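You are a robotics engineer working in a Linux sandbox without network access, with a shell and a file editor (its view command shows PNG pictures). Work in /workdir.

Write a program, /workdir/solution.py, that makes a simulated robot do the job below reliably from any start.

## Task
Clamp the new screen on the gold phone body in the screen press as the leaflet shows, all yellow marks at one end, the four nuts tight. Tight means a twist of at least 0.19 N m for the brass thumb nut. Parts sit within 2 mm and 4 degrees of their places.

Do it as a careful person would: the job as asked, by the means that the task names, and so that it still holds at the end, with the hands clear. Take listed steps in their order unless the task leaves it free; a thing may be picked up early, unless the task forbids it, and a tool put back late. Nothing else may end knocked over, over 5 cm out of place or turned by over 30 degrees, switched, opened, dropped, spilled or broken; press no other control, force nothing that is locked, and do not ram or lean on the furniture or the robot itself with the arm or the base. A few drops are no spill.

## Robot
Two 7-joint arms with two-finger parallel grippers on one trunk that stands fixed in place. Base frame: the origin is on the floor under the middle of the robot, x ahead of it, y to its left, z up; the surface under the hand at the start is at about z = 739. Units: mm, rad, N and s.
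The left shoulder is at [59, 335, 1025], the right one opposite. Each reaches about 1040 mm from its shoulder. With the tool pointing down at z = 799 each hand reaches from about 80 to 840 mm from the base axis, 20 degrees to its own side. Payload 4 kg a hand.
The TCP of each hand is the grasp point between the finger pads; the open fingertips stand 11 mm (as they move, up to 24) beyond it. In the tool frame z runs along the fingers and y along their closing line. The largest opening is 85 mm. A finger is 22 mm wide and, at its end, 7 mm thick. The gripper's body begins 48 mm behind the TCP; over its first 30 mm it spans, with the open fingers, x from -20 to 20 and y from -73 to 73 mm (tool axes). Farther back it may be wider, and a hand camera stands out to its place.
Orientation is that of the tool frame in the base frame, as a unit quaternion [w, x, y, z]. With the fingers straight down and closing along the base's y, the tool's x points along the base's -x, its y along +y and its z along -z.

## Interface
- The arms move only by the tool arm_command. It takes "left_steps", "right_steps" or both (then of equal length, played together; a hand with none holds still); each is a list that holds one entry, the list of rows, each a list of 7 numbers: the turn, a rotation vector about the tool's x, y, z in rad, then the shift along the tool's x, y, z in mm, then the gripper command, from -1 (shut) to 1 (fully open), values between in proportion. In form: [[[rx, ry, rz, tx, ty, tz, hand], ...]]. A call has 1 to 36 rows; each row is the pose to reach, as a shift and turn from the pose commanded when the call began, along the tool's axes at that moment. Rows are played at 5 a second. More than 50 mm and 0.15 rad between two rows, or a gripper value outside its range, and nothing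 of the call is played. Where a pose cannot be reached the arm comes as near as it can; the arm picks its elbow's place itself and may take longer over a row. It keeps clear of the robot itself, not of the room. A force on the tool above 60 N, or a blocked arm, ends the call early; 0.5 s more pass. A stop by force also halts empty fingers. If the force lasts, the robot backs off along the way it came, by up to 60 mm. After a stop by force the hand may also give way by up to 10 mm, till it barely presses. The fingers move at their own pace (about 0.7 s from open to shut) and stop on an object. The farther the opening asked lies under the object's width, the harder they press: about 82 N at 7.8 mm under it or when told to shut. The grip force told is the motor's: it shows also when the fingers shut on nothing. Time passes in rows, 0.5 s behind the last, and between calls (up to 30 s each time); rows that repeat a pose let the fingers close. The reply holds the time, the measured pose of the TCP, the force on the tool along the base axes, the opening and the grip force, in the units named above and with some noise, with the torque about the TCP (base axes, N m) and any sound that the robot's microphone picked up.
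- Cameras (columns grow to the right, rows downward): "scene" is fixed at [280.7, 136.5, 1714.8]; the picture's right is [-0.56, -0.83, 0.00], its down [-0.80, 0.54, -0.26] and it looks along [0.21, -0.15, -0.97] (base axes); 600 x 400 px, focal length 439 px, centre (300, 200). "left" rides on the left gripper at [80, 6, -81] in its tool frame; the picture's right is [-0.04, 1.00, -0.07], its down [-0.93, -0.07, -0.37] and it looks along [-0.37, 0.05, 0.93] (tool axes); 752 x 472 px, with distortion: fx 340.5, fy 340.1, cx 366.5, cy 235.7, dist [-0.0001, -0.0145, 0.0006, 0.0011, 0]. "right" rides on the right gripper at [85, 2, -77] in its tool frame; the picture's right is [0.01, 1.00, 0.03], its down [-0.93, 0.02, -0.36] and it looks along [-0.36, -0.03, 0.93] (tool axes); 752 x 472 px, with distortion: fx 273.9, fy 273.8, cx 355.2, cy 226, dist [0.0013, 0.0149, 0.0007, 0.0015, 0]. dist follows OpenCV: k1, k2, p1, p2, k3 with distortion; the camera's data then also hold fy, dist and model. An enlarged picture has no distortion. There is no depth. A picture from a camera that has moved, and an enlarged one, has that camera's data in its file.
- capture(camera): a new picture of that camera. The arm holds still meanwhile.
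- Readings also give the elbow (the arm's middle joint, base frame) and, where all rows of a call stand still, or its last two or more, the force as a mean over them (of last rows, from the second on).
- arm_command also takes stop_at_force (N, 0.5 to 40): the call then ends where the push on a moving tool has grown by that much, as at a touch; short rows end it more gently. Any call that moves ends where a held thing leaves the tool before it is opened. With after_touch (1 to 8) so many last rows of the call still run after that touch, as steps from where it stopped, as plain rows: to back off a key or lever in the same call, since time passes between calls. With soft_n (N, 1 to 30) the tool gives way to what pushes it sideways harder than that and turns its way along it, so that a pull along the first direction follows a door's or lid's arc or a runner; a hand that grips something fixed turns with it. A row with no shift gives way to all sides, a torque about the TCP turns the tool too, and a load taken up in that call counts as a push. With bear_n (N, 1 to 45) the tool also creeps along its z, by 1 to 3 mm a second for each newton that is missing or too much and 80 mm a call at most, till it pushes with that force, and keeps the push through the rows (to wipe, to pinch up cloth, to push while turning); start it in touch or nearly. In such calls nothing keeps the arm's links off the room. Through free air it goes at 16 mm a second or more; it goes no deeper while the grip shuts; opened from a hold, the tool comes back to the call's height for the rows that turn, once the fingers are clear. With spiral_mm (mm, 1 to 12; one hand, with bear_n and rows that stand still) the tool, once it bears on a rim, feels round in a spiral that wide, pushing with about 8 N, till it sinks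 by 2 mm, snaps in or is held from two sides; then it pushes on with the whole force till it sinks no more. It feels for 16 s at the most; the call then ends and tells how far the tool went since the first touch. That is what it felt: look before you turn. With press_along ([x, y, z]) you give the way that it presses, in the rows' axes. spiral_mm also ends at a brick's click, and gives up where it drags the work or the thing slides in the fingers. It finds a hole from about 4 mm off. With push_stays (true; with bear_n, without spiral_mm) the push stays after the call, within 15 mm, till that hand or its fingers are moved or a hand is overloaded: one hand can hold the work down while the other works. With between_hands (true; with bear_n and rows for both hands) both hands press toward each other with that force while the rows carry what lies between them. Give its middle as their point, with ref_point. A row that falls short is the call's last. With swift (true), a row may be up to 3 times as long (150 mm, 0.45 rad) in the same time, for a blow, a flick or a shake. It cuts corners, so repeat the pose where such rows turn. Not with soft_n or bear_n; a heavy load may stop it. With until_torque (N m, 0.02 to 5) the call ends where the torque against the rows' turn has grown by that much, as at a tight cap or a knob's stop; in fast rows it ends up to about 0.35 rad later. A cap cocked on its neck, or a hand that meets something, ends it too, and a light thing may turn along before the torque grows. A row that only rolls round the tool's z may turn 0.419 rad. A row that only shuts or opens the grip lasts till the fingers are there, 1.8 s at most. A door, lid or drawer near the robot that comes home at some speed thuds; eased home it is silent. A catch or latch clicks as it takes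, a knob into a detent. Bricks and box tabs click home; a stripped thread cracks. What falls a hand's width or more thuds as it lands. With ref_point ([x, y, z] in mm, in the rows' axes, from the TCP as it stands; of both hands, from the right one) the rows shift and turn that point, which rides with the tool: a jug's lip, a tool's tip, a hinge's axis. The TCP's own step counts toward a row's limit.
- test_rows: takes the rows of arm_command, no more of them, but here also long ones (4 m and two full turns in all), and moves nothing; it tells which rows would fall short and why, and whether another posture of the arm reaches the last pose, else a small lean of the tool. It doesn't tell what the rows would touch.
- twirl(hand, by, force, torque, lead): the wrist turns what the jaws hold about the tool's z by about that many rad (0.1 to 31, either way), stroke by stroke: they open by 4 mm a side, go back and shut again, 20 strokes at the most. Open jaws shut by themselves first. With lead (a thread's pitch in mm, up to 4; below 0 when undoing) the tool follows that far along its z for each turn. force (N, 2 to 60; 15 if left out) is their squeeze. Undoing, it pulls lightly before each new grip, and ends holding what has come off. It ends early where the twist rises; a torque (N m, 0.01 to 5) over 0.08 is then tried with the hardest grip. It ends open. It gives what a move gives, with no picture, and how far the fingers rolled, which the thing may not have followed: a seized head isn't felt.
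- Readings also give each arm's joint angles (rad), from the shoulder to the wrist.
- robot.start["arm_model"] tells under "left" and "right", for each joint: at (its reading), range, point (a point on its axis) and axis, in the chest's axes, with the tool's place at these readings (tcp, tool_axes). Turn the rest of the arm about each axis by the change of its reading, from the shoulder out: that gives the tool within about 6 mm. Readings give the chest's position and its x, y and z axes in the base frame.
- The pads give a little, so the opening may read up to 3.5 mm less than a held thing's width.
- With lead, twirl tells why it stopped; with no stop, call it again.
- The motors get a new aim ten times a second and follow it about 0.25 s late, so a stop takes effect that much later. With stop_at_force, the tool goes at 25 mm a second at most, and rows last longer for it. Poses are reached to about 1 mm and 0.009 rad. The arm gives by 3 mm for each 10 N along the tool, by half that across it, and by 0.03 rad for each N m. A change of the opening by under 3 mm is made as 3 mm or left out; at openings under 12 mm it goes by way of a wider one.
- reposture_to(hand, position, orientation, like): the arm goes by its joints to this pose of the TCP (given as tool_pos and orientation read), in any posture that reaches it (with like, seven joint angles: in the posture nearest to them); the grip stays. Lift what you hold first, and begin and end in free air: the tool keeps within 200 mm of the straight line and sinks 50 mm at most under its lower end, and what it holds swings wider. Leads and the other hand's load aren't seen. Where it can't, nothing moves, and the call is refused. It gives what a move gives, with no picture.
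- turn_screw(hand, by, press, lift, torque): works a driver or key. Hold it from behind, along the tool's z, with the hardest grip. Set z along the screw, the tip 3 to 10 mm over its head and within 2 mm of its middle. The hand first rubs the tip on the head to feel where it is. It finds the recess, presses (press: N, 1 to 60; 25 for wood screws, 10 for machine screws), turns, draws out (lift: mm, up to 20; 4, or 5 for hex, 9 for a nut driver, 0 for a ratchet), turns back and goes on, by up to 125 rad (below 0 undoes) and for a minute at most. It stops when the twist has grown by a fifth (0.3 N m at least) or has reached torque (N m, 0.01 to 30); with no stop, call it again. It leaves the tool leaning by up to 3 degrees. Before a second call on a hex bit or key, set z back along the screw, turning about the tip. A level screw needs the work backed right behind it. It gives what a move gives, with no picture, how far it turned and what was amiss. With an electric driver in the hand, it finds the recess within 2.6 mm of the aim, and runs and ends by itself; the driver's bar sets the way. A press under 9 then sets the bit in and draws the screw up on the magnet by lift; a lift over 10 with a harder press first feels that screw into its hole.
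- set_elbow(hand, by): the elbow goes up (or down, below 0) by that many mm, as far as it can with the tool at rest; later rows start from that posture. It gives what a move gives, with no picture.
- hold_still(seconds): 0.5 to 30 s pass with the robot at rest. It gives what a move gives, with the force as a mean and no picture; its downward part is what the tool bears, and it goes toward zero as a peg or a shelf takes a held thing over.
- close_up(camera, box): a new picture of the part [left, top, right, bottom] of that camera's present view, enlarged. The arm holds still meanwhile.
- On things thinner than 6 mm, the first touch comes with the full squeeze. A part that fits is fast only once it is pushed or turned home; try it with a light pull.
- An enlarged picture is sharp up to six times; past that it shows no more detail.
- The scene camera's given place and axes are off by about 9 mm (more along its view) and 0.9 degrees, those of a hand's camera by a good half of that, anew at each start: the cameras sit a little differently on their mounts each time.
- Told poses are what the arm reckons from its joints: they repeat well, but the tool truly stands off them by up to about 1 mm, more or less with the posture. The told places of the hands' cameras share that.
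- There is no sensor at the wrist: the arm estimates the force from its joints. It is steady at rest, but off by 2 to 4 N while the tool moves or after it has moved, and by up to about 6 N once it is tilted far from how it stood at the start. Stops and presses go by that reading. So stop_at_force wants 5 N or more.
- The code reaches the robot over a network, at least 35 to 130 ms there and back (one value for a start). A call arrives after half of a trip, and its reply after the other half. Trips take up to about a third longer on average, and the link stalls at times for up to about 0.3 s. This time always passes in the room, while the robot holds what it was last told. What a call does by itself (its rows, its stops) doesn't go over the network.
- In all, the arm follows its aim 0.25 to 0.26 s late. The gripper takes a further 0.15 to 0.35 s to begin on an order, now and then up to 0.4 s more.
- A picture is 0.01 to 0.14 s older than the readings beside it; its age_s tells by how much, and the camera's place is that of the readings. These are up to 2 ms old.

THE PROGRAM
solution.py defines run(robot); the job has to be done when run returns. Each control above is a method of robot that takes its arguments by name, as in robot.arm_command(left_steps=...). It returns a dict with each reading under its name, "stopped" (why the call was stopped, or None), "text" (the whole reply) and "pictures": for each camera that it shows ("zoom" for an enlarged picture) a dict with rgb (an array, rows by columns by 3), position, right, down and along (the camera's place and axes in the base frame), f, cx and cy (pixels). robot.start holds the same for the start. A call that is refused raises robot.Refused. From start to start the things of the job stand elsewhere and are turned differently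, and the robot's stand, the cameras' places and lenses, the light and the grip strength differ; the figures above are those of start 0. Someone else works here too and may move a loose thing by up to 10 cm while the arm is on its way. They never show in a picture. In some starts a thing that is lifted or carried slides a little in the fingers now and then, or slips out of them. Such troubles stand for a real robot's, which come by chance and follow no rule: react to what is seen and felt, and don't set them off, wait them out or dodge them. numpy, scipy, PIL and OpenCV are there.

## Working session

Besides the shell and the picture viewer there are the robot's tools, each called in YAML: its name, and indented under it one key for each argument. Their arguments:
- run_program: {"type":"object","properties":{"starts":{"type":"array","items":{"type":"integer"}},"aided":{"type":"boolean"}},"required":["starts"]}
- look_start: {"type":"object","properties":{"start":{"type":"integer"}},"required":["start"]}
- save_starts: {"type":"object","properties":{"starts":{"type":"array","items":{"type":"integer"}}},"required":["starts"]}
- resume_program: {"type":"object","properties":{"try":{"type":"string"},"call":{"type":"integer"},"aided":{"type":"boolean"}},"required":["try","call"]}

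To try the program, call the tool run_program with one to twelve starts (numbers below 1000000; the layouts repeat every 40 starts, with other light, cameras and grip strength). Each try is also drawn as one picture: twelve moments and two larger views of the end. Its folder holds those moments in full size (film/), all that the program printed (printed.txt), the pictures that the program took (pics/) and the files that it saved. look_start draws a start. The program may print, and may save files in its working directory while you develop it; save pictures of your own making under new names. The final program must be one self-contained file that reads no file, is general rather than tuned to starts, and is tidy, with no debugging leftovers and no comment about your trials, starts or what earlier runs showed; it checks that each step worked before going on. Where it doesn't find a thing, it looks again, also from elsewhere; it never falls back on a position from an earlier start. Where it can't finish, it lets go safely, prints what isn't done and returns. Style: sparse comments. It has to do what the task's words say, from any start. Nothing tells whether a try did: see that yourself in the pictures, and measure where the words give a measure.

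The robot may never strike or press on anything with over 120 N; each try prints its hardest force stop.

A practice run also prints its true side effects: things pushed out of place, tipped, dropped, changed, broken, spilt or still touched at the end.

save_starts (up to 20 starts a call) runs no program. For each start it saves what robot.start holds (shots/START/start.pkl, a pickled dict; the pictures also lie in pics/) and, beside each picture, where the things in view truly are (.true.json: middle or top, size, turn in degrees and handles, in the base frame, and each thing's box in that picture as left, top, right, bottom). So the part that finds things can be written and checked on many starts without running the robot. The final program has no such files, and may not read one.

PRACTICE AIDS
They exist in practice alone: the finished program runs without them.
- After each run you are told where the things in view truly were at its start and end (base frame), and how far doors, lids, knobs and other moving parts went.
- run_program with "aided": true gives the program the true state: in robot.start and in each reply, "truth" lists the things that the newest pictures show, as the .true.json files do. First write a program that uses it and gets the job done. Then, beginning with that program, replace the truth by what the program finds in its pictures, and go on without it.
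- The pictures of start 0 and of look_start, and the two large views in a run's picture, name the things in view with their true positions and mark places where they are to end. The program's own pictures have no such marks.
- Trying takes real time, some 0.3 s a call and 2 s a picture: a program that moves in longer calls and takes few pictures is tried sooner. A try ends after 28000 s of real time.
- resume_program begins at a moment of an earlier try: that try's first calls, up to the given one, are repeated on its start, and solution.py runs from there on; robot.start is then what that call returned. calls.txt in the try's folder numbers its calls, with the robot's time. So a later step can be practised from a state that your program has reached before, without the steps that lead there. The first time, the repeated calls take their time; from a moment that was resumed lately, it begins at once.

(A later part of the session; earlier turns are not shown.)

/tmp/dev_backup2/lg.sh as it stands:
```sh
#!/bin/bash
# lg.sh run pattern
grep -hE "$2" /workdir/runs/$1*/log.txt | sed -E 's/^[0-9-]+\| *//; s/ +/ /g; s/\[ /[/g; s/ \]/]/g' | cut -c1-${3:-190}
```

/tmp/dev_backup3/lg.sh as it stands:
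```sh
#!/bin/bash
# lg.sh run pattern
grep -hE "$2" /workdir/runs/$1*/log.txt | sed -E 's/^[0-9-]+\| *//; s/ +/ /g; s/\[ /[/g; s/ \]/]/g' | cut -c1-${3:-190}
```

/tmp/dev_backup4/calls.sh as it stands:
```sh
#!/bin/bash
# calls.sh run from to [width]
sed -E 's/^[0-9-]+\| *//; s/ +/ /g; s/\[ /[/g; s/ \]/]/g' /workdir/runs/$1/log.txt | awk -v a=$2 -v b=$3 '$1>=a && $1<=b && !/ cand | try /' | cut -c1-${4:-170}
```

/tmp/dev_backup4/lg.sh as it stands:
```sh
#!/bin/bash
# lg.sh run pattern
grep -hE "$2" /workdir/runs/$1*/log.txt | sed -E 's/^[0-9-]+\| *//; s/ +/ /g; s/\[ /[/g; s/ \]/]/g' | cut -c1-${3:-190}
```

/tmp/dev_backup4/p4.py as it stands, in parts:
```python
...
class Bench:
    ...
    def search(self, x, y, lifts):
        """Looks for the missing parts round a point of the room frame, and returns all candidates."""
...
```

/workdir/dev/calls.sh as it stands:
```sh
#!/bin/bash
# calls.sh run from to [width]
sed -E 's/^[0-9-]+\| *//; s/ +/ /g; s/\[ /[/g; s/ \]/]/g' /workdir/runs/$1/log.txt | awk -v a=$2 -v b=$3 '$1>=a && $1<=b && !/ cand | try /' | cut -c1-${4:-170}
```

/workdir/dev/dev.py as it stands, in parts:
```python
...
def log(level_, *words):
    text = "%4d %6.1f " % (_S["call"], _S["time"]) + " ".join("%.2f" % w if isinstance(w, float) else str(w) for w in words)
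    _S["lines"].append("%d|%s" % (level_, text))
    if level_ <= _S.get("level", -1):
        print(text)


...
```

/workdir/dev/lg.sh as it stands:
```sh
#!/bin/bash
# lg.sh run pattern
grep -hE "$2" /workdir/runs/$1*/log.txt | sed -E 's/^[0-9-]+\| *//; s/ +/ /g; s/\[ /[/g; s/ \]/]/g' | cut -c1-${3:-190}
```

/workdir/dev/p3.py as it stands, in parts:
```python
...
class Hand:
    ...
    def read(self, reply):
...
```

run_program:
  starts: [1,7,9,11,12,13]

```text
start 1: the program ran to its end; ended at 999 s after 457 calls; force stops 0; side effects: none; picture: runs/019_start1/film.png
truly, at the start (base frame, mm): green mould end middle [786.0, -31.0, 749.0], turned -4.0 degrees; blue clamp bar middle [713.0, 200.0, 748.0], turned -94.0 degrees; green mould end middle [779.0, -138.0, 749.0], turned -4.0 degrees; blue clamp bar middle [661.0, -356.0, 748.0], turned 91.0 degrees; gold phone body middle [663.0, 106.0, 747.0], turned 79.0 degrees; new white screen middle [752.0, 101.0, 745.0], turned 94.0 degrees; orange foam pad middle [647.0, -256.0, 743.0], turned -94.0 degrees; black pressure plate middle [731.0, -262.0, 748.0], turned -94.0 degrees; brass thumb nut middle [673.0, 247.0, 743.0], turned -76.0 degrees; brass thumb nut middle [744.0, 236.0, 743.0], turned -101.0 degrees; brass thumb nut middle [650.0, -411.0, 743.0], turned 81.0 degrees; brass thumb nut middle [722.0, -402.0, 743.0], turned 61.0 degrees; screen press middle [682.0, -78.0, 766.0], turned -94.0 degrees; grey job board middle [710.0, -80.0, 737.0], turned -94.0 degrees; blue contact plate middle [605.0, -547.0, 747.0], turned -93.0 degrees
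truly, at the end (base frame, mm): green mould end middle [678.0, -144.0, 763.0], turned -94.0 degrees; blue clamp bar middle [679.0, -113.0, 786.0], turned -94.0 degrees; green mould end middle [686.0, -12.0, 763.0], turned 86.0 degrees; blue clamp bar middle [684.0, -44.0, 786.0], turned 86.0 degrees; gold phone body middle [682.0, -78.0, 760.0], turned -93.0 degrees; new white screen middle [682.0, -77.0, 766.0], turned -93.0 degrees; orange foam pad middle [681.0, -78.0, 770.0], turned -93.0 degrees; black pressure plate middle [681.0, -78.0, 777.0], turned -94.0 degrees; brass thumb nut middle [632.0, -41.0, 797.0], turned -32.0 degrees; brass thumb nut middle [735.0, -47.0, 797.0], turned -67.0 degrees; brass thumb nut middle [628.0, -109.0, 797.0], turned -156.0 degrees; brass thumb nut middle [731.0, -116.0, 797.0], turned -118.0 degrees; blue contact plate middle [605.0, -547.0, 747.0], turned -93.0 degrees; green radio board middle [685.0, -551.0, 746.0], turned -93.0 degrees; test fixture middle [618.0, -684.0, 756.0], turned -93.0 degrees; beige job board middle [643.0, -685.0, 738.0], turned -93.0 degrees
Trying the nut again: it is not where it was
 457  999.0 end: real 1737 cpu 28 retries 1

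start 7: the program ran to its end; ended at 1006 s after 475 calls; force stops 0; side effects: none; picture: runs/019_start7/film.png
truly, at the start (base frame, mm): green mould end middle [715.0, -11.0, 757.0], turned 174.0 degrees; blue clamp bar middle [646.0, 204.0, 754.0], turned 81.0 degrees; green mould end middle [711.0, -96.0, 757.0], turned -176.0 degrees; blue clamp bar middle [606.0, -339.0, 757.0], turned -93.0 degrees; gold phone body middle [592.0, 127.0, 757.0], turned 78.0 degrees; new white screen middle [680.0, 114.0, 755.0], turned -91.0 degrees; orange foam pad middle [571.0, -238.0, 753.0], turned -93.0 degrees; black pressure plate middle [655.0, -253.0, 757.0], turned -113.0 degrees; brass thumb nut middle [592.0, 274.0, 752.0], turned 77.0 degrees; brass thumb nut middle [669.0, 255.0, 752.0], turned -119.0 degrees; brass thumb nut middle [558.0, -392.0, 752.0], turned -53.0 degrees; brass thumb nut middle [627.0, -379.0, 752.0], turned -116.0 degrees; screen press middle [606.0, -59.0, 772.0], turned -93.0 degrees; grey job board middle [636.0, -61.0, 747.0], turned -93.0 degrees; blue contact plate middle [556.0, -509.0, 755.0], turned -105.0 degrees; green radio board middle [628.0, -528.0, 755.0], turned -105.0 degrees
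truly, at the end (base frame, mm): green mould end middle [603.0, -116.0, 769.0], turned -93.0 degrees; blue clamp bar middle [605.0, -89.0, 789.0], turned 87.0 degrees; green mould end middle [610.0, -2.0, 769.0], turned 87.0 degrees; blue clamp bar middle [608.0, -29.0, 789.0], turned -93.0 degrees; new white screen middle [607.0, -58.0, 772.0], turned -93.0 degrees; orange foam pad middle [607.0, -58.0, 776.0], turned -93.0 degrees; black pressure plate middle [606.0, -58.0, 782.0], turned -93.0 degrees; brass thumb nut middle [563.0, -26.0, 800.0], turned -169.0 degrees; brass thumb nut middle [652.0, -32.0, 800.0], turned -8.0 degrees; brass thumb nut middle [560.0, -86.0, 800.0], turned 174.0 degrees; brass thumb nut middle [649.0, -91.0, 800.0], turned 87.0 degrees; blue contact plate middle [556.0, -509.0, 755.0], turned -105.0 degrees; green radio board middle [628.0, -528.0, 755.0], turned -105.0 degrees; beige job board middle [565.0, -640.0, 748.0], turned -105.0 degrees
Trying the bar again: it is not where it was
Trying the nut again: it does not go in
 475 1005.5 end: real 2457 cpu 24 retries 2

start 9: the program ran to its end; ended at 1470 s after 769 calls; force stops 0; side effects: none; picture: runs/019_start9/film.png
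truly, at the start (base frame, mm): green mould end middle [714.0, 97.0, 756.0], turned 2.0 degrees; blue clamp bar middle [594.0, 319.0, 755.0], turned -87.0 degrees; green mould end middle [717.0, -8.0, 756.0], turned 2.0 degrees; blue clamp bar middle [633.0, -232.0, 755.0], turned -88.0 degrees; gold phone body middle [582.0, 218.0, 754.0], turned 92.0 degrees; new white screen middle [670.0, 220.0, 752.0], turned 89.0 degrees; orange foam pad middle [592.0, -135.0, 749.0], turned -88.0 degrees; black pressure plate middle [679.0, -133.0, 755.0], turned 92.0 degrees; brass thumb nut middle [598.0, 362.0, 750.0], turned -177.0 degrees; brass thumb nut middle [664.0, 367.0, 750.0], turned 93.0 degrees; brass thumb nut middle [618.0, -281.0, 750.0], turned 108.0 degrees; brass thumb nut middle [682.0, -289.0, 750.0], turned -68.0 degrees; screen press middle [611.0, 42.0, 773.0], turned -88.0 degrees; grey job board middle [640.0, 43.0, 744.0], turned -88.0 degrees; blue contact plate middle [602.0, -446.0, 752.0], turned -103.0 degrees; green radio board middle [675.0, -463.0, 752.0], turned -103.0 degrees
truly, at the end (base frame, mm): green mould end middle [608.0, 107.0, 770.0], turned 92.0 degrees; blue clamp bar middle [611.0, 7.0, 793.0], turned -88.0 degrees; green mould end middle [612.0, -24.0, 770.0], turned -88.0 degrees; blue clamp bar middle [609.0, 76.0, 793.0], turned -88.0 degrees; new white screen middle [610.0, 42.0, 773.0], turned -88.0 degrees; orange foam pad middle [610.0, 42.0, 777.0], turned -88.0 degrees; black pressure plate middle [610.0, 41.0, 784.0], turned 92.0 degrees; brass thumb nut middle [661.0, 78.0, 805.0], turned 55.0 degrees; brass thumb nut middle [663.0, 9.0, 805.0], turned 96.0 degrees; brass thumb nut middle [560.0, 5.0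, 805.0], turned -106.0 degrees; brass thumb nut middle [557.0, 74.0, 805.0], turned 16.0 degrees; blue contact plate middle [602.0, -446.0, 752.0], turned -103.0 degrees; test fixture middle [592.0, -574.0, 761.0], turned -103.0 degrees; green radio board middle [675.0, -463.0, 752.0], turned -103.0 degrees; beige job board middle [615.0, -579.0, 744.0], turned -103.0 degrees
Trying the foam again: the right hand was stopped: stopped in row 1 (right hand): the held thing left the tool; the commanded pose is now the measured one
Trying the plate again: it slipped out of the fingers
Trying the nut again: the fingers did not get hold
Trying the nut again: it does not go in
Trying the nut again: it does not go in
Trying the nut again: it does not go in
Trying the nut again: it does not go in
Trying the nut again: it does not go in
 769 1470.4 end: real 2901 cpu 41 retries 8

start 11: the program ran to its end; ended at 968 s after 477 calls; force stops 0; side effects: none; picture: runs/019_start11/film.png
truly, at the start (base frame, mm): green mould end middle [648.0, 67.0, 752.0], turned 168.0 degrees; blue clamp bar middle [545.0, 306.0, 752.0], turned 82.0 degrees; green mould end middle [652.0, -47.0, 752.0], turned 180.0 degrees; blue clamp bar middle [568.0, -255.0, 752.0], turned -88.0 degrees; gold phone body middle [524.0, 197.0, 752.0], turned -90.0 degrees; new white screen middle [598.0, 208.0, 749.0], turned 92.0 degrees; orange foam pad middle [529.0, -156.0, 748.0], turned -88.0 degrees; black pressure plate middle [619.0, -166.0, 752.0], turned 114.0 degrees; brass thumb nut middle [516.0, 380.0, 747.0], turned -92.0 degrees; brass thumb nut middle [575.0, 377.0, 747.0], turned -101.0 degrees; brass thumb nut middle [516.0, -295.0, 747.0], turned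 109.0 degrees; brass thumb nut middle [609.0, -325.0, 747.0], turned 120.0 degrees; green radio board middle [540.0, -452.0, 750.0], turned -76.0 degrees; blue contact plate middle [465.0, -471.0, 750.0], turned -76.0 degrees; screen press middle [546.0, 27.0, 768.0], turned -88.0 degrees; grey job board middle [574.0, 28.0, 741.0], turned -88.0 degrees
truly, at the end (base frame, mm): green mould end middle [546.0, 86.0, 765.0], turned 91.0 degrees; blue clamp bar middle [548.0, -6.0, 786.0], turned 92.0 degrees; green mould end middle [549.0, -34.0, 765.0], turned -89.0 degrees; blue clamp bar middle [547.0, 58.0, 786.0], turned -88.0 degrees; gold phone body middle [547.0, 27.0, 762.0], turned -88.0 degrees; new white screen middle [547.0, 27.0, 768.0], turned -88.0 degrees; orange foam pad middle [548.0, 26.0, 772.0], turned -88.0 degrees; black pressure plate middle [547.0, 27.0, 778.0], turned 92.0 degrees; brass thumb nut middle [499.0, 56.0, 797.0], turned -94.0 degrees; brass thumb nut middle [594.0, 59.0, 797.0], turned -84.0 degrees; brass thumb nut middle [595.0, -4.0, 797.0], turned -149.0 degrees; brass thumb nut middle [501.0, -6.0, 797.0], turned -93.0 degrees; blue contact plate middle [465.0, -471.0, 750.0], turned -76.0 degrees; green radio board middle [540.0, -452.0, 750.0], turned -76.0 degrees; test fixture middle [516.0, -592.0, 759.0], turned -76.0 degrees; beige job board middle [539.0, -586.0, 742.0], turned -76.0 degrees
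Trying the nut again: it does not go in
 477  968.1 end: real 2136 cpu 26 retries 1

start 12: the program ran to its end; ended at 832 s after 361 calls; force stops 0; side effects: none; picture: runs/019_start12/film.png
truly, at the start (base frame, mm): green mould end middle [666.0, 105.0, 755.0], turned -156.0 degrees; blue clamp bar middle [548.0, 294.0, 755.0], turned -74.0 degrees; green mould end middle [656.0, -24.0, 755.0], turned -1.0 degrees; blue clamp bar middle [585.0, -237.0, 755.0], turned 91.0 degrees; gold phone body middle [516.0, 197.0, 755.0], turned 93.0 degrees; new white screen middle [608.0, 203.0, 753.0], turned 103.0 degrees; orange foam pad middle [551.0, -148.0, 753.0], turned -85.0 degrees; black pressure plate middle [638.0, -140.0, 755.0], turned 70.0 degrees; brass thumb nut middle [496.0, 334.0, 750.0], turned 12.0 degrees; brass thumb nut middle [566.0, 351.0, 750.0], turned 173.0 degrees; brass thumb nut middle [555.0, -296.0, 750.0], turned 148.0 degrees; brass thumb nut middle [654.0, -276.0, 750.0], turned -45.0 degrees; blue contact plate middle [582.0, -416.0, 754.0], turned -96.0 degrees; screen press middle [559.0, 26.0, 770.0], turned -85.0 degrees; grey job board middle [588.0, 29.0, 745.0], turned -85.0 degrees; green radio board middle [659.0, -424.0, 754.0], turned -96.0 degrees
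truly, at the end (base frame, mm): green mould end middle [553.0, 82.0, 767.0], turned 95.0 degrees; blue clamp bar middle [561.0, -5.0, 787.0], turned -85.0 degrees; green mould end middle [563.0, -32.0, 767.0], turned -85.0 degrees; blue clamp bar middle [555.0, 55.0, 787.0], turned 95.0 degrees; gold phone body middle [559.0, 24.0, 765.0], turned -85.0 degrees; new white screen middle [559.0, 25.0, 770.0], turned -85.0 degrees; orange foam pad middle [559.0, 25.0, 774.0], turned -85.0 degrees; black pressure plate middle [559.0, 26.0, 780.0], turned 95.0 degrees; brass thumb nut middle [605.0, -1.0, 798.0], turned 4.0 degrees; brass thumb nut middle [511.0, 51.0, 798.0], turned 149.0 degrees; brass thumb nut middle [516.0, -8.0, 798.0], turned -140.0 degrees; brass thumb nut middle [600.0, 58.0, 798.0], turned 27.0 degrees; blue contact plate middle [582.0, -416.0, 754.0], turned -96.0 degrees; test fixture middle [588.0, -547.0, 763.0], turned -96.0 degrees; green radio board middle [659.0, -424.0, 754.0], turned -96.0 degrees; beige job board middle [611.0, -549.0, 746.0], turned -96.0 degrees
 361  831.9 end: real 1760 cpu 21 retries 0

start 13: the program ran to its end; ended at 901 s after 415 calls; force stops 0; side effects: none; picture: runs/019_start13/film.png
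truly, at the start (base frame, mm): green mould end middle [780.0, 14.0, 768.0], turned 15.0 degrees; blue clamp bar middle [677.0, 239.0, 767.0], turned -89.0 degrees; green mould end middle [779.0, -113.0, 768.0], turned -22.0 degrees; blue clamp bar middle [666.0, -330.0, 767.0], turned 95.0 degrees; gold phone body middle [733.0, -228.0, 767.0], turned 93.0 degrees; new white screen middle [729.0, 136.0, 764.0], turned 89.0 degrees; orange foam pad middle [648.0, -229.0, 764.0], turned -89.0 degrees; black pressure plate middle [625.0, 137.0, 767.0], turned -87.0 degrees; brass thumb nut middle [639.0, 274.0, 762.0], turned 60.0 degrees; brass thumb nut middle [728.0, 282.0, 762.0], turned 161.0 degrees; brass thumb nut middle [647.0, -398.0, 762.0], turned 83.0 degrees; brass thumb nut middle [729.0, -360.0, 762.0], turned -146.0 degrees; screen press middle [668.0, -46.0, 784.0], turned -89.0 degrees; blue contact plate middle [634.0, -496.0, 765.0], turned -101.0 degrees; grey job board middle [696.0, -45.0, 756.0], turned -89.0 degrees; green radio board middle [707.0, -510.0, 764.0], turned -101.0 degrees
truly, at the end (base frame, mm): green mould end middle [668.0, 17.0, 781.0], turned 91.0 degrees; blue clamp bar middle [669.0, -13.0, 803.0], turned -89.0 degrees; green mould end middle [669.0, -109.0, 781.0], turned -90.0 degrees; blue clamp bar middle [669.0, -79.0, 803.0], turned 91.0 degrees; gold phone body middle [669.0, -46.0, 779.0], turned -89.0 degrees; new white screen middle [669.0, -46.0, 784.0], turned -90.0 degrees; orange foam pad middle [669.0, -46.0, 788.0], turned -90.0 degrees; black pressure plate middle [669.0, -47.0, 795.0], turned -89.0 degrees; brass thumb nut middle [618.0, -13.0, 815.0], turned 129.0 degrees; brass thumb nut middle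 [717.0, -12.0, 815.0], turned -105.0 degrees; brass thumb nut middle [619.0, -79.0, 815.0], turned -99.0 degrees; brass thumb nut middle [718.0, -78.0, 815.0], turned 90.0 degrees; blue contact plate middle [634.0, -496.0, 765.0], turned -101.0 degrees; test fixture middle [629.0, -622.0, 773.0], turned -101.0 degrees; green radio board middle [707.0, -510.0, 764.0], turned -101.0 degrees; beige job board middle [652.0, -627.0, 757.0], turned -101.0 degrees
Trying the nut again: the fingers did not get hold
Trying the nut again: it slipped out of the fingers
 415  901.3 end: real 1692 cpu 31 retries 2
```

```bash
cd /workdir; for s in 1 7 9 11 12 13; do echo == $s; dev/lg.sh "019_start$s/../019_start$s" 'twist|tight\?|RETRY|calibrated' 150 2>/dev/null >/dev/null; grep -hE 'twist|tight\?|RETRY|calibrated' runs/019_start$s/log.txt | sed -E 's/^[0-9-]+\| *//; s/ +/ /g; s/\[ /[/g; s/ \]/]/g' | cut -c1-150 | awk '/twist/{l=$0;next} /tight\? True/{print l} /tight\? False/{next} {print}'; done
```

```text
== 1
13 23.4 calibrated right [0.59 3.33 -2.19 0.18 0.3 0.45] [680.93 -78.75 750.26] [-0.04 0.04 -93.5] scale 1.0775 res 0.13
30 53.0 calibrated left [3.5 -0.94 -21.16 -0.16 -0.09 -0.7] [681.42 -78.01 749.57] [-0.02 0.03 -93.3] scale 1.0743 res 0.14
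269 532.1 twist [0. 0.36 0.45 0.72] [25.5 25.5 26. 26.5] 0.59 base 0.06
270 533.3 tight? True 1650.00 
320 657.1 twist [0. 0.25 0.3 0.06 0.19 -0.03 0.32 0.67] [27.2 27.5 28. 27.5 27.2 26.5 25.5 26.] 0.50 base 0.01
321 659.0 tight? True 1695.00 
401 858.8 twist [0. 0.34 0.38 0.43] [26. 26. 26.8 27.2] 0.41 base -0.08
402 860.0 tight? True 1822.50 
406 866.9 RETRY nut it is not where it was
453 992.2 twist [0. 0.28 0.41] [25.5 26. 26.5] 0.34 base -0.14
454 993.9 tight? True 1702.50 
== 7
13 22.1 calibrated right [5.84 -2.16 -5.26 -0.24 0.04 0.29] [605.74 -59.02 758.7] [0.03 0.05 -93.35] scale 0.9341 res 0.11
30 50.3 calibrated left [-0.06 0.26 3.77 0.33 -0.16 0.14] [606.29 -59.02 759.19] [0.15 -0.01 -93.26] scale 0.9341 res 0.10
161 263.0 RETRY bar it is not where it was
233 442.8 twist [0. 0.26 0.36 0.5] [22.4 22.4 22.4 22.4] 0.43 base 0.04
234 443.8 tight? True 2332.50 
275 503.7 RETRY nut it does not go in
352 681.0 twist [0. 0.39 0.6] [22.4 22.4 22.4] 0.50 base -0.01
353 682.1 tight? True 2325.00 
408 846.1 twist [0. 0.06 0.32 0.39 0.54] [22.4 22.4 22.4 22.4 22.4] 0.47 base 0.12
409 847.5 tight? True 2325.00 
471 999.6 twist [0. 0.26 0.33 0.49 0.59] [22.4 22.4 22.4 22.4 22.7] 0.54 base 0.14
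472 1000.7 tight? True 2415.00 
== 9
14 23.5 calibrated right [2.75 -0.88 -0.5 0.2 0.13 0.37] [611.43 42.43 756.72] [0.02 0.06 -88.32] scale 1.0793 res 0.09
32 53.6 calibrated left [-6.75 -0.78 -13.59 -0.06 -0.33 0.53] [611.42 41.28 755.92] [0.06 -0.01 -88.57] scale 1.0784 res 0.11
145 256.2 RETRY foam the right hand was stopped: stopped in row 1 (right hand): the held thing left the tool; the commanded pose is now the measured o
187 324.6 RETRY plate it slipped out of the fingers
288 561.1 twist [0. 0.27 -0.14 0.27 0.53 0.71] [27.6 27.2 26.4 26. 26. 26.] 0.62 base 0.01
289 562.3 tight? True 2445.00 
297 577.6 RETRY nut the fingers did not get hold
342 644.1 RETRY nut it does not go in
429 846.4 twist [0. 0.72 0.73] [27.2 27.2 27.2] 0.73 base -0.00
430 847.9 tight? True 2407.50 
471 903.4 RETRY nut it does not go in
544 1093.4 twist [0. 0.35 0.5] [26. 25.6 25.6] 0.42 base 0.03
545 1094.4 tight? True 2595.00 
586 1156.1 RETRY nut it does not go in
637 1233.0 RETRY nut it does not go in
687 1306.7 RETRY nut it does not go in
765 1464.4 twist [0. 0.45 0.78] [26. 26. 26.] 0.61 base -0.03
766 1465.6 tight? True 1732.50 
== 11
13 22.4 calibrated right [-5.64 -3.65 1.9 -0.44 0.11 0.69] [546.85 26.62 752.87] [-0.03 -0.03 -88.39] scale 0.9850 res 0.09
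30 50.3 calibrated left [-3.31 0.6 5.64 -0.61 -0.37 -0.07] [546.61 27.08 752.08] [0.05 -0.01 -88.25] scale 0.9826 res 0.11
209 397.6 twist [0. 0.21 0.54 0.36] [23.7 23.7 23.7 23.7] 0.45 base -0.03
210 398.8 tight? True 2445.00 
250 450.6 RETRY nut it does not go in
327 629.6 twist [0. 0.4 0.62] [23.7 23.7 23.7] 0.51 base -0.03
328 630.8 tight? True 2445.00 
391 786.0 twist [0. 0.3 0.47 0.53] [23.7 23.7 23.7 23.7] 0.50 base -0.13
392 787.2 tight? True 2407.50 
473 961.6 twist [0. 0.13 0.28 0.21 0.18 0.59 0.5] [24. 23.7 23.7 23.7 23.7 23.7 23.7] 0.54 base -0.12
474 963.5 tight? True 2445.00 
== 12
13 23.9 calibrated right [8.41 0.36 -0.79 -0.06 0.22 0.55] [558.52 25.39 755.75] [-0.11 0.13 -84.68] scale 0.9367 res 0.12
30 53.1 calibrated left [1.22 -2.92 6.24 -0.21 0.09 -0.48] [559.7 25.54 754.22] [-0.08 -0.02 -84.08] scale 0.9363 res 0.12
204 397.9 twist [0. 0.29 0.3 0.47 0.46] [23.3 23.3 23.3 22.8 22.3] 0.46 base 0.03
205 399.1 tight? True 2085.00 
255 540.1 twist [0. 0.16 -0.15 0.41 0.74] [22.8 22.8 22.8 22.8 22.8] 0.57 base -0.01
256 541.4 tight? True 2077.50 
306 689.1 twist [0. 0.13 0.29 0.15 0.53 0.58] [22.3 22.3 22.3 22.3 22.3 22.3] 0.55 base -0.01
307 690.4 tight? True 2085.00 
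357 825.7 twist [0. 0.24 0.18 0.58 0.82] [23.5 23.5 23.5 23.5 23.5] 0.70 base 0.04
358 826.9 tight? True 2092.50 
== 13
14 23.6 calibrated right [-1.83 1.84 2.11 -0.08 -0.29 0.22] [668.13 -45.73 769.22] [0.05 0.04 -89.09] scale 1.0339 res 0.12
31 52.4 calibrated left [-3.69 1.98 3.95 0.65 0.08 0.14] [667.85 -46.88 768.31] [0.13 0.05 -89.31] scale 1.0325 res 0.13
200 395.3 twist [0. 0.59 0.51] [26.1 26.4 26.7] 0.55 base -0.04
201 396.9 tight? True 1635.00 
270 541.2 twist [0. -0.16 0.06 0.14 0.41 0.57] [26.4 25.5 24.9 24.9 24.9 24.9] 0.49 base -0.03
271 542.4 tight? True 1537.50 
346 735.1 twist [0. 0.42 0.68] [24.9 24.9 24.9] 0.55 base 0.28
347 736.2 tight? True 1695.00 
354 747.6 RETRY nut the fingers did not get hold
367 773.9 RETRY nut it slipped out of the fingers
411 892.4 twist [0. 0.22 0.47 0.64] [24.9 24.9 24.9 24.9] 0.55 base 0.28
412 893.5 tight? True 1612.50 
```

```bash
cd /workdir && for s in 7 9 11; do echo == $s; grep -hE 'down nut|RETRY nut|plan nut' runs/019_start$s/log.txt | sed -E 's/^[0-9-]+\| *//; s/ +/ /g; s/\[ /[/g; s/ \]/]/g' | cut -c1-150 | awk '/down/{n++; if(n%3!=1) next} !/down/{n=0} {print}' | head -48; done
```

```text
== 7
182 296.1 plan nut ways_to_seat 3.6 right w 23/34 [0. 0. 13.51] tilt 0 lean -0 roll 209 | tilt 0 lean -0 roll 206 | (29.9 44.8 48.1 y30.0 s0.0)
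194 318.4 down nut [-0.06 -0.25 1.5] [-0.3 2.8 0.5]
236 445.4 plan nut ways_to_seat 3.5 right w 23/34 [0. 0. 13.51] tilt -0 lean 0 roll 207 | tilt 0 lean -0 roll 210 | (29.9 -44.8 48.1 y30.0 s0.0)
248 471.8 down nut [-0.26 -0.19 1.97] [0.8 0.9 1.1]
253 478.1 down nut [0.11 -0.21 2.05] [0.7 0. 0.3]
258 483.8 down nut [-0.57 0.12 2.27] [0.9 -0.5 1.2]
263 489.5 down nut [0.57 0.31 2.22] [-0.5 0. 1.5]
268 495.1 down nut [-0.07 -0.86 2.27] [1.6 -0.9 1.5]
273 500.9 down nut [-0.04 0.54 2.33] [2.8 0.2 0.5]
275 503.7 RETRY nut it does not go in
279 512.5 down nut [-0.06 0.22 0.07] [-1. 1.6 1.]
287 526.0 plan nut ways_to_seat 1.9 right w 23/34 [0. 0. 13.51] tilt 0 lean -1 roll 184 | tilt 0 lean -0 roll 210 | (29.9 -44.8 48.1 y60.0 s0.0)
298 543.5 down nut [-0.31 -0.04 1.62] [-3.3 0.8 5.9]
355 683.7 plan nut ways_to_seat 4.2 left w 23/34 [-0. 0. 13.51] tilt 0 lean -0 roll 211 | tilt 0 lean -0 roll 209 | (-29.9 44.8 48.1 y-30.0 s0.0)
367 704.4 down nut [-0.72 -0.24 0.89] [-0.3 1.5 7.2]
411 849.1 plan nut ways_to_seat 3.5 left w 23/34 [-0. 0. 13.51] tilt 0 lean -0 roll 214 | tilt 0 lean -0 roll 213 | (-29.9 -44.8 48.1 y-30.0 s0.0)
422 866.2 down nut [0.43 -0.02 1.01] [-0.7 2.3 8.2]
== 9
236 406.9 plan nut ways_to_seat 4.0 left w 27/37 [-0. 0. 11.62] tilt 0 lean -0 roll 209 | tilt 0 lean -0 roll 210 | (34.5 51.8 55.5 y-30.0 s0.0)
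247 425.9 down nut [0.07 0.13 1.69] [-2.1 0.8 6.1]
291 563.9 plan nut ways_to_seat 3.8 right w 27/37 [-0. 0. 11.62] tilt -0 lean -0 roll 198 | tilt 0 lean -0 roll 213 | (34.5 -51.8 55.5 y-90.0 s0.0)
297 577.6 RETRY nut the fingers did not get hold
304 589.9 plan nut ways_to_seat 2.7 right w 27/37 [-0. 0. 11.62] tilt -0 lean -0 roll 234 | tilt 0 lean -0 roll 213 | (34.5 -51.8 55.5 y-60.0 s0.0)
315 611.0 down nut [-0.05 -0.21 2.2] [-1.4 0.1 0.8]
320 617.5 down nut [0.17 -0.17 2.39] [-1.3 -0.3 0.6]
325 623.6 down nut [-0.13 0.29 2.44] [0.3 0.6 1.]
330 629.7 down nut [-0.09 -0.65 2.32] [-0.5 0.4 1.]
335 635.6 down nut [-0.4 -0.19 2.19] [-1.8 -0.7 1.2]
340 641.3 down nut [0.82 -0.31 2.4] [-0.3 -0.1 -3.6]
342 644.1 RETRY nut it does not go in
346 652.8 down nut [0.61 0.01 1.08] [-2.2 -0.1 8.5]
354 666.9 plan nut ways_to_seat 1.3 right w 27/37 [0. 0. 11.62] tilt 0 lean -0 roll 215 | tilt 0 lean -0 roll 213 | (34.5 -51.8 55.5 y0.0 s0.0)
365 687.7 down nut [-0.58 -0.1 2.35] [0.2 0.4 0.9]
370 694.3 down nut [-0.34 -0.28 2.32] [-0.1 -0.1 1.4]
375 700.2 down nut [-2.01 0.01 0.53] [-3.3 -0.1 1.5]
432 849.4 plan nut ways_to_seat 3.8 left w 27/37 [-0. 0. 11.62] tilt 0 lean -0 roll 209 | tilt 0 lean -0 roll 204 | (-34.5 51.8 55.5 y-30.0 s0.0)
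444 870.1 down nut [0.07 0.13 2.33] [0.7 0.3 0.9]
449 876.1 down nut [0.44 0.08 2.42] [-1.2 1. 1.6]
454 882.5 down nut [0.5 0.79 2.29] [-1.7 1.2 0.2]
459 889.1 down nut [0.46 -0.73 2.42] [0.1 0.3 6.3]
464 894.7 down nut [-0.66 0.47 4.07] [-1.3 1.2 0.3]
469 900.3 down nut [0.93 -0.23 4.71] [-0.2 3.2 3.3]
471 903.4 RETRY nut it does not go in
475 913.9 down nut [0.3 0.43 1.86] [-1.1 1.6 2.]
483 926.6 plan nut ways_to_seat 2.1 left w 27/37 [-0. 0. 11.62] tilt 2 lean 1 roll 201 | tilt 0 lean -0 roll 204 | (-34.5 51.8 55.5 y-30.0 s0.0)
494 946.2 down nut [0.26 0.64 2.47] [-0.4 0.9 1.4]
499 951.7 down nut [0.61 0.79 2.78] [-1. 2. 7.5]
504 957.9 down nut [-0.05 -1.42 2.56] [-1.3 1.5 6.2]
547 1095.9 plan nut ways_to_seat 4.9 right w 27/37 [0. 0. 11.62] tilt -0 lean -0 roll 213 | tilt 0 lean -0 roll 218 | (-34.5 -51.8 55.5 y30.0 s0.0)
559 1120.7 down nut [-0.1 0.04 2.3] [-1.2 -0.2 0.7]
564 1127.3 down nut [-0.24 -0.14 2.17] [-1.4 -0.2 0.3]
569 1133.9 down nut [-0.62 0.43 2.2] [-1.7 1.1 1.1]
574 1140.1 down nut [0.28 -0.27 2.19] [0.6 0.6 0.7]
579 1146.2 down nut [-0.36 -0.68 2.16] [-0.6 0.5 1.4]
584 1153.2 down nut [-0.71 0.01 2.09] [-0.7 0. 0.4]
586 1156.1 RETRY nut it does not go in
590 1165.2 down nut [1.07 0.77 1.21] [0.1 -0.4 1.7]
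599 1181.0 plan nut ways_to_seat 1.3 left w 27/37 [0. -0. 11.62] tilt 0 lean 1 roll 212 | tilt 0 lean -0 roll 209 | (-34.5 -51.8 55.5 y90.0 s0.0)
610 1199.2 down nut [-0.74 -0.16 2.28] [-0.5 0.6 0.1]
615 1205.6 down nut [0.25 0.27 2.2] [-1.3 2.2 0.8]
620 1212.0 down nut [-0.32 -0.38 2.21] [-0.3 1.3 0.2]
625 1218.4 down nut [0.46 -0.06 2.18] [-0.5 0.7 0.4]
630 1224.0 down nut [-0.03 -0.8 2.2] [0.6 0.5 -2.2]
635 1230.1 down nut [-0.31 0.92 2.06] [0. -0.5 0.4]
637 1233.0 RETRY nut it does not go in
641 1242.0 down nut [0.8 -0.85 -0.06] [-1.5 2. 7.3]
== 11
158 253.9 plan nut ways_to_seat 3.8 right w 25/35 [0. 0. 12.88] tilt 0 lean 0 roll 213 | tilt 0 lean -0 roll 210 | (31.4 47.2 50.6 y30.0 s0.0)
170 274.4 down nut [0. 0.11 1.12] [-3.8 -0.3 3.9]
212 400.3 plan nut ways_to_seat 3.6 right w 25/35 [0. 0. 12.88] tilt 0 lean 0 roll 209 | tilt 0 lean -0 roll 215 | (31.4 -47.2 50.6 y30.0 s0.0)
223 418.6 down nut [-0.25 -0.05 1.74] [0.3 -1.2 0.1]
228 424.6 down nut [0.41 0.1 1.88] [-4. -1. 5.3]
233 430.3 down nut [-0.91 0.28 1.95] [-1.9 2.3 -1.5]
238 436.3 down nut [0.32 0.32 1.93] [-1.1 -1. -2.]
243 442.4 down nut [-0.05 -0.22 1.99] [-0.3 1.2 -0.8]
248 447.9 down nut [-0.3 0.26 2.16] [-1.8 0.8 -1.5]
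250 450.6 RETRY nut it does not go in
254 459.6 down nut [0.29 -0.03 1.15] [-2.9 0.2 -0.1]
262 473.0 plan nut ways_to_seat 1.3 right w 25/35 [0. -0. 12.88] tilt -0 lean 1 roll 218 | tilt 0 lean -0 roll 215 | (31.4 -47.2 50.6 y90.0 s0.0)
273 493.9 down nut [-0.33 -0.22 2.05] [-2.2 0.4 -0.8]
278 499.9 down nut [-0.05 -0.07 2.06] [-0.7 1.8 -2.2]
283 505.6 down nut [-0.46 -0.79 1.98] [0.8 1.2 -0.7]
288 511.4 down nut [0.47 0.4 2.41] [-4.3 -1.5 5.1]
330 632.3 plan nut ways_to_seat 4.0 left w 25/35 [-0. 0. 12.88] tilt 0 lean 0 roll 206 | tilt 0 lean -0 roll 209 | (-31.4 47.2 50.6 y-30.0 s0.0)
342 653.3 down nut [-0.31 -0.35 1.48] [-3.1 2.5 7.2]
394 788.7 plan nut ways_to_seat 3.6 left w 25/35 [-0. 0. 12.88] tilt 0 lean -0 roll 206 | tilt 0 lean -0 roll 214 | (-31.4 -47.2 50.6 y-30.0 s0.0)
405 809.5 down nut [0.27 -0.41 0.49] [1. 1.3 -3.5]
```

```bash
cd /workdir && python - <<'E'
import re,glob
for d in sorted(glob.glob('runs/01[679]_*')):
    L=open(d+'/log.txt').read().split('\n')
    s=float([re.search(r'scale (\S+)',l).group(1) for l in L if 'calibrated' in l][-1])
    out=[];last=None
    for l in L:
        if 'down nut' in l:
            v=re.findall(r'\[([^\]]*)\]',l);last=(float(v[0].split()[2]),float(v[1].split()[2]))
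        if 'tight? True' in l: out.append('%.1f(tip%+.1f,F%.0f)->%.2f'%(4.7*s+last[0],4.7*s+last[0]-6.1*s,last[1],float(l.split('True')[1].split()[0])/360))
    print(d[5:],'s%.2f'%s,*out)
E
dev/calls.sh 019_start9 686 735 170 | grep -v "  press" | cut -c1-150
```

```text
016_start17 s0.95
016_start8 s0.95
017_start17 s0.95 5.9(tip+0.2,F4)->5.71 5.5(tip-0.3,F-2)->5.60 4.9(tip-0.9,F4)->5.38 4.3(tip-1.4,F4)->5.56
017_start19 s0.95 5.7(tip-0.1,F-3)->5.33 5.0(tip-0.8,F5)->5.21 5.0(tip-0.8,F5)->5.23 4.0(tip-1.8,F3)->5.25
017_start5 s1.01 5.1(tip-1.0,F4)->4.83 5.5(tip-0.7,F5)->4.92 4.6(tip-1.5,F4)->4.90 4.8(tip-1.3,F2)->4.90
017_start6 s1.02 5.4(tip-0.8,F4)->5.27 5.6(tip-0.6,F-1)->5.04 5.4(tip-0.8,F6)->5.15 4.7(tip-1.5,F2)->5.54
019_start1 s1.07 4.4(tip-2.2,F4)->4.58 4.0(tip-2.6,F5)->4.71 4.8(tip-1.7,F3)->5.06 4.5(tip-2.1,F3)->4.73
019_start11 s0.98 5.7(tip-0.3,F4)->6.79 6.2(tip+0.2,F-2)->6.79 6.1(tip+0.1,F7)->6.69 5.1(tip-0.9,F-4)->6.79
019_start12 s0.94 5.0(tip-0.7,F7)->5.79 5.3(tip-0.4,F-1)->5.77 6.1(tip+0.4,F5)->5.79 4.8(tip-0.9,F-0)->5.81
019_start13 s1.03 4.4(tip-1.9,F4)->4.54 4.6(tip-1.7,F4)->4.27 4.5(tip-1.8,F4)->4.71 4.5(tip-1.8,F2)->4.48
019_start7 s0.93 5.9(tip+0.2,F0)->6.48 6.0(tip+0.3,F6)->6.46 5.3(tip-0.4,F7)->6.46 5.4(tip-0.3,F8)->6.71
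019_start9 s1.08 6.8(tip+0.2,F6)->6.79 5.6(tip-1.0,F2)->6.69 6.7(tip+0.2,F2)->7.21 6.4(tip-0.2,F6)->4.81
686 1305.3 move left 3 err [0.1 -0. 5.08] [-0. 0. -0.] F [0.3 1.2 1.] open 26.0 T 0.00 roll 204/210 ["stopped in row 3 (left hand): the force on the t
686 1305.3 down nut [-0.22 1.23 2.08] [0.3 1.2 1.]
687 1306.7 move left 3 err [0. 0. 5.08] [-0. 0. -0.] F [0.2 1.2 1.2] open 26.0 T 0.01 roll 204/210 ["stopped in row 3 (left hand): the force on the to
687 1306.7 down nut [-0.22 1.23 2.08] [0.2 1.2 1.2]
687 1306.7 RETRY nut it does not go in
688 1308.1 move left 4 err [0.7 -0.6 0.15] [-0. 0. -0.] F [1. 1. -0.9] open 26.0 T -0.01 roll 204/210 
689 1309.7 move left 5 err [0.2 -0.54 -0.26] [-0.06 0.41 0.09] F [0.2 0.6 -0.9] open 26.0 T 0.00 roll 204/211 
690 1313.5 move left 15 err [0. 0.16 -0.41] [-0.05 0.41 -0.03] F [0.1 1.6 -0.7] open 26.0 T 0.13 roll 203/211 
691 1315.7 move left 8 err [0.8 -0.44 3.19] [-0.05 0.41 -0.03] F [-0.7 1. 6.3] open 26.0 T 0.03 roll 202/211 
691 1315.7 down nut [0.8 -0.44 0.19] [-0.7 1. 6.3]
692 1317.3 move left 1 err [0.7 -0.34 3.09] [-0.05 0.29 -0.03] F [-0.3 1.1 0.] open 33.2 T 0.07 roll 202/211 
693 1319.3 move left 7 err [0.43 -0.22 -1.39] [-0.15 -0.26 -0.02] F [-0.6 0.3 0.1] open 33.2 T -0.12 roll 204/210 
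694 1323.5 move left 18 err [-0.41 -0.04 -0.92] [-0.06 0.06 0.02] F [-1.5 0.9 0.4] open 85.2 T 0.01 roll 304/327 
696 1326.0 move left 9 err [-0.15 0.17 -0.58] [0.02 0.21 0.11] F [0. 1.8 0.] open 85.2 T 0.00 roll 264/282 
698 1329.5 move left 14 err [-0.05 0.29 -0.59] [-0.12 -0.08 0.35] F [-0.3 -0.5 -1.1] open 85.2 T 0.03 roll 210/219 
699 1329.5 inspect nut (-82.1 -143.4 -4.4 y89.5 s0.4) 3 0.91 (-81.8 -143.6 -3.8 y86.3 s0.7) 
699 1329.5 plan nut ways_to_seat 1.1 left w 27/37 [0. -0. 11.62] tilt -1 lean 0 roll 205 | tilt 0 lean -0 roll 210 | (-34.5 -51.8 55.5 y90.0 s0.0)
700 1331.9 move left 7 err [0.06 0.09 0.11] [0.07 -0.04 0.07] F [0.3 0.1 1.2] open 36.8 T 0.01 roll 197/206 
701 1331.9 locate nut (-81.9 -143.8 -4.7 y86.4 s0.6) 0.97 c1.00 [-0.18 0.09 -0.91] [0.04 -0.13 0.08] 
702 1336.3 move left 19 err [-0.13 0.11 0.06] [0.03 -0.29 0.03] F [-0.5 0.6 0.5] open 36.8 T 0.00 roll 195/205 
703 1337.5 move left 1 err [-0.09 -0.13 0.34] [-0.21 0.03 0.14] F [-1.2 0.2 0.] open 26.0 T 0.00 roll 195/205 
703 1337.5 gripped nut 27.0 26.0 [-1.2 0.2 0.] [-0.13 -0.09 0.36]
704 1338.9 move left 4 err [0.14 -0.19 0.44] [-0.14 0.02 0.1] F [-0.5 0.7 -0.2] open 26.0 T -0.07 roll 195/205 
705 1340.5 move left 5 err [0.19 -0.53 -0.32] [-0.1 0.01 0.07] F [-0.6 1.1 -1.] open 26.0 T 0.14 roll 197/205 
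706 1342.1 move left 5 err [-0.42 -0.38 0.03] [-0.26 -0.05 0.22] F [-1.9 1.4 -0.3] open 26.0 T -0.11 roll 200/209 
707 1342.1 sight nut 0.95 c1.00 [0.12 0.33 -0.96] [0.23 0.07 0.01] 
707 1342.1 press 0.89 [-0.39 -0.39 0.23] 0.14
708 1343.5 move left 3 err [-0.25 0.2 -0.44] [0.1 -0.29 -0.14] F [-0.2 0.8 -1.1] open 26.0 T 0.08 roll 201/209 
709 1343.5 sight nut 0.98 c1.00 [0.34 -0.22 0.7] [-0.36 -0.39 -0.] 
710 1345.8 move left 7 err [0.05 0.15 5.07] [-0.11 -0. -0.11] F [-0.5 1.4 -0.8] open 26.0 T 0.09 roll 201/210 ["stopped in row 7 (left hand): the forc
710 1345.8 down nut [0.05 0.15 2.07] [-0.5 1.4 -0.8]
711 1347.3 move left 3 err [0. 0. 5.07] [-0. 0. 0.] F [-0.6 1.5 -0.8] open 26.0 T 0.09 roll 201/210 ["stopped in row 3 (left hand): the force on the t
711 1347.3 down nut [0.05 0.15 2.07] [-0.6 1.5 -0.8]
712 1348.9 move left 3 err [0. 0. 5.07] [-0.12 0.11 0.] F [-0.6 1.2 -1.1] open 26.0 T 0.07 roll 201/210 ["stopped in row 3 (left hand): the force on t
712 1348.9 down nut [0.05 0.15 2.07] [-0.6 1.2 -1.1]
713 1349.9 move left 2 err [0.45 -0.65 0.54] [0.57 0.24 -0.11] F [-0.5 -0.4 -1.1] open 26.0 T -0.10 roll 201/210 
714 1349.9 sight nut 0.98 c1.00 [-0.1 0.16 -0.57] [0.08 0.51 0.] 
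715 1352.1 move left 7 err [0.27 0.04 5.21] [0.33 0.03 -0.11] F [0.4 0.9 0.8] open 26.0 T 0.02 roll 201/210 ["stopped in row 7 (left hand): the force 
715 1352.1 down nut [0.27 0.04 2.21] [0.4 0.9 0.8]
716 1353.5 move left 3 err [0. 0. 5.21] [-0. -0. 0.] F [0.6 0.7 1.1] open 26.0 T 0.01 roll 201/210 ["stopped in row 3 (left hand): the force on the to
716 1353.5 down nut [0.27 0.04 2.21] [0.6 0.7 1.1]
717 1355.0 move left 3 err [0. 0. 5.21] [-0. -0. 0.] F [0.7 0.7 1.] open 26.0 T 0.02 roll 201/210 ["stopped in row 3 (left hand): the force on the too
717 1355.0 down nut [0.27 0.04 2.21] [0.7 0.7 1.]
718 1356.0 move left 2 err [-0.03 0.34 -0.12] [-0.36 -0.09 -0.11] F [-0.6 0.8 -0.9] open 26.0 T -0.02 roll 201/209 
719 1356.0 sight nut 0.97 c1.00 [0.02 -0.17 -0.45] [-0.41 0.23 -0.01] 
720 1358.3 move left 7 err [-0.58 0.1 5.44] [-0.29 -0.11 -0.05] F [-0.4 1.5 -0.9] open 26.0 T 0.03 roll 201/210 ["stopped in row 7 (left hand): the fo
720 1358.3 down nut [-0.58 0.1 2.44] [-0.4 1.5 -0.9]
721 1359.7 move left 3 err [0. 0. 5.44] [-0. 0. 0.] F [-0.2 1.6 -0.9] open 26.0 T 0.03 roll 201/210 ["stopped in row 3 (left hand): the force on the t
721 1359.7 down nut [-0.58 0.1 2.44] [-0.2 1.6 -0.9]
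722 1361.0 move left 3 err [0. 0. 5.44] [-0. 0. 0.] F [-0.3 1.7 -0.9] open 26.0 T 0.02 roll 201/210 ["stopped in row 3 (left hand): the force on the t
722 1361.0 down nut [-0.58 0.1 2.44] [-0.3 1.7 -0.9]
723 1361.7 move left 1 err [2.12 -1.67 1.61] [-0.19 0.58 0.4] F [-0.5 0. 0.9] open 26.0 T 0.03 roll 201/210 
724 1361.7 sight nut 0.96 c1.00 [-0.33 -0.1 0.57] [0.17 0.33 -0.] 
725 1363.4 move left 7 err [0.2 -0.07 5.28] [0.16 -0.02 0.33] F [0.9 0.4 -0.2] open 26.0 T 0.06 roll 201/210 ["stopped in row 5 (left hand): the force
725 1363.4 down nut [0.2 -0.07 2.28] [0.9 0.4 -0.2]
726 1365.0 move left 3 err [-0. -0. 5.28] [0. -0. 0.] F [0.5 0.5 0.1] open 26.0 T 0.05 roll 201/210 ["stopped in row 3 (left hand): the force on the t
726 1365.0 down nut [0.2 -0.07 2.28] [0.5 0.5 0.1]
727 1366.5 move left 3 err [-0. -0. 5.28] [0. -0. 0.] F [0.5 0.5 0.1] open 26.0 T 0.04 roll 201/210 ["stopped in row 3 (left hand): the force on the t
727 1366.5 down nut [0.2 -0.07 2.28] [0.5 0.5 0.1]
728 1367.3 move left 1 err [1. 0.1 1.14] [0.05 0.21 -0.13] F [-0.1 0.9 0.2] open 26.0 T -0.09 roll 201/210 
729 1367.3 sight nut 0.94 c1.00 [-0.31 0.3 -0.56] [0.09 0.48 0.01] 
730 1369.5 move left 7 err [-1.66 -0.31 5.4] [-0.04 -0.19 0.01] F [-1.5 -1. -1.2] open 26.0 T 0.02 roll 201/210 ["stopped in row 7 (left hand): the fo
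730 1369.5 down nut [-1.66 -0.31 2.4] [-1.5 -1. -1.2]
731 1370.8 move left 3 err [0.1 0. 5.4] [0. -0. 0.] F [-0.3 -0.3 -1.7] open 26.0 T 0.01 roll 201/210 ["stopped in row 3 (left hand): the force on the 
731 1370.8 down nut [-1.56 -0.31 2.4] [-0.3 -0.3 -1.7]
732 1372.2 move left 3 err [0. 0. 5.4] [0. -0. 0.] F [-0.1 0. -1.6] open 26.0 T 0.03 roll 201/210 ["stopped in row 3 (left hand): the force on the too
732 1372.2 down nut [-1.56 -0.31 2.4] [-0.1 0. -1.6]
733 1373.3 move left 2 err [1.81 0.99 -0.23] [-0.04 -0.19 -0.1] F [-0.9 0.2 -0.1] open 26.0 T 0.05 roll 201/210 
734 1373.3 sight nut 0.99 c1.00 [-0.17 -0.13 -0.24] [-0.16 -0.07 -0.] 
735 1375.4 move left 7 err [1.88 -0.52 4.3] [0.07 0.29 -0.09] F [-0.5 0.3 6.] open 26.0 T 0.07 roll 202/211 
735 1375.4 down nut [1.88 -0.52 1.3] [-0.5 0.3 6.]
```

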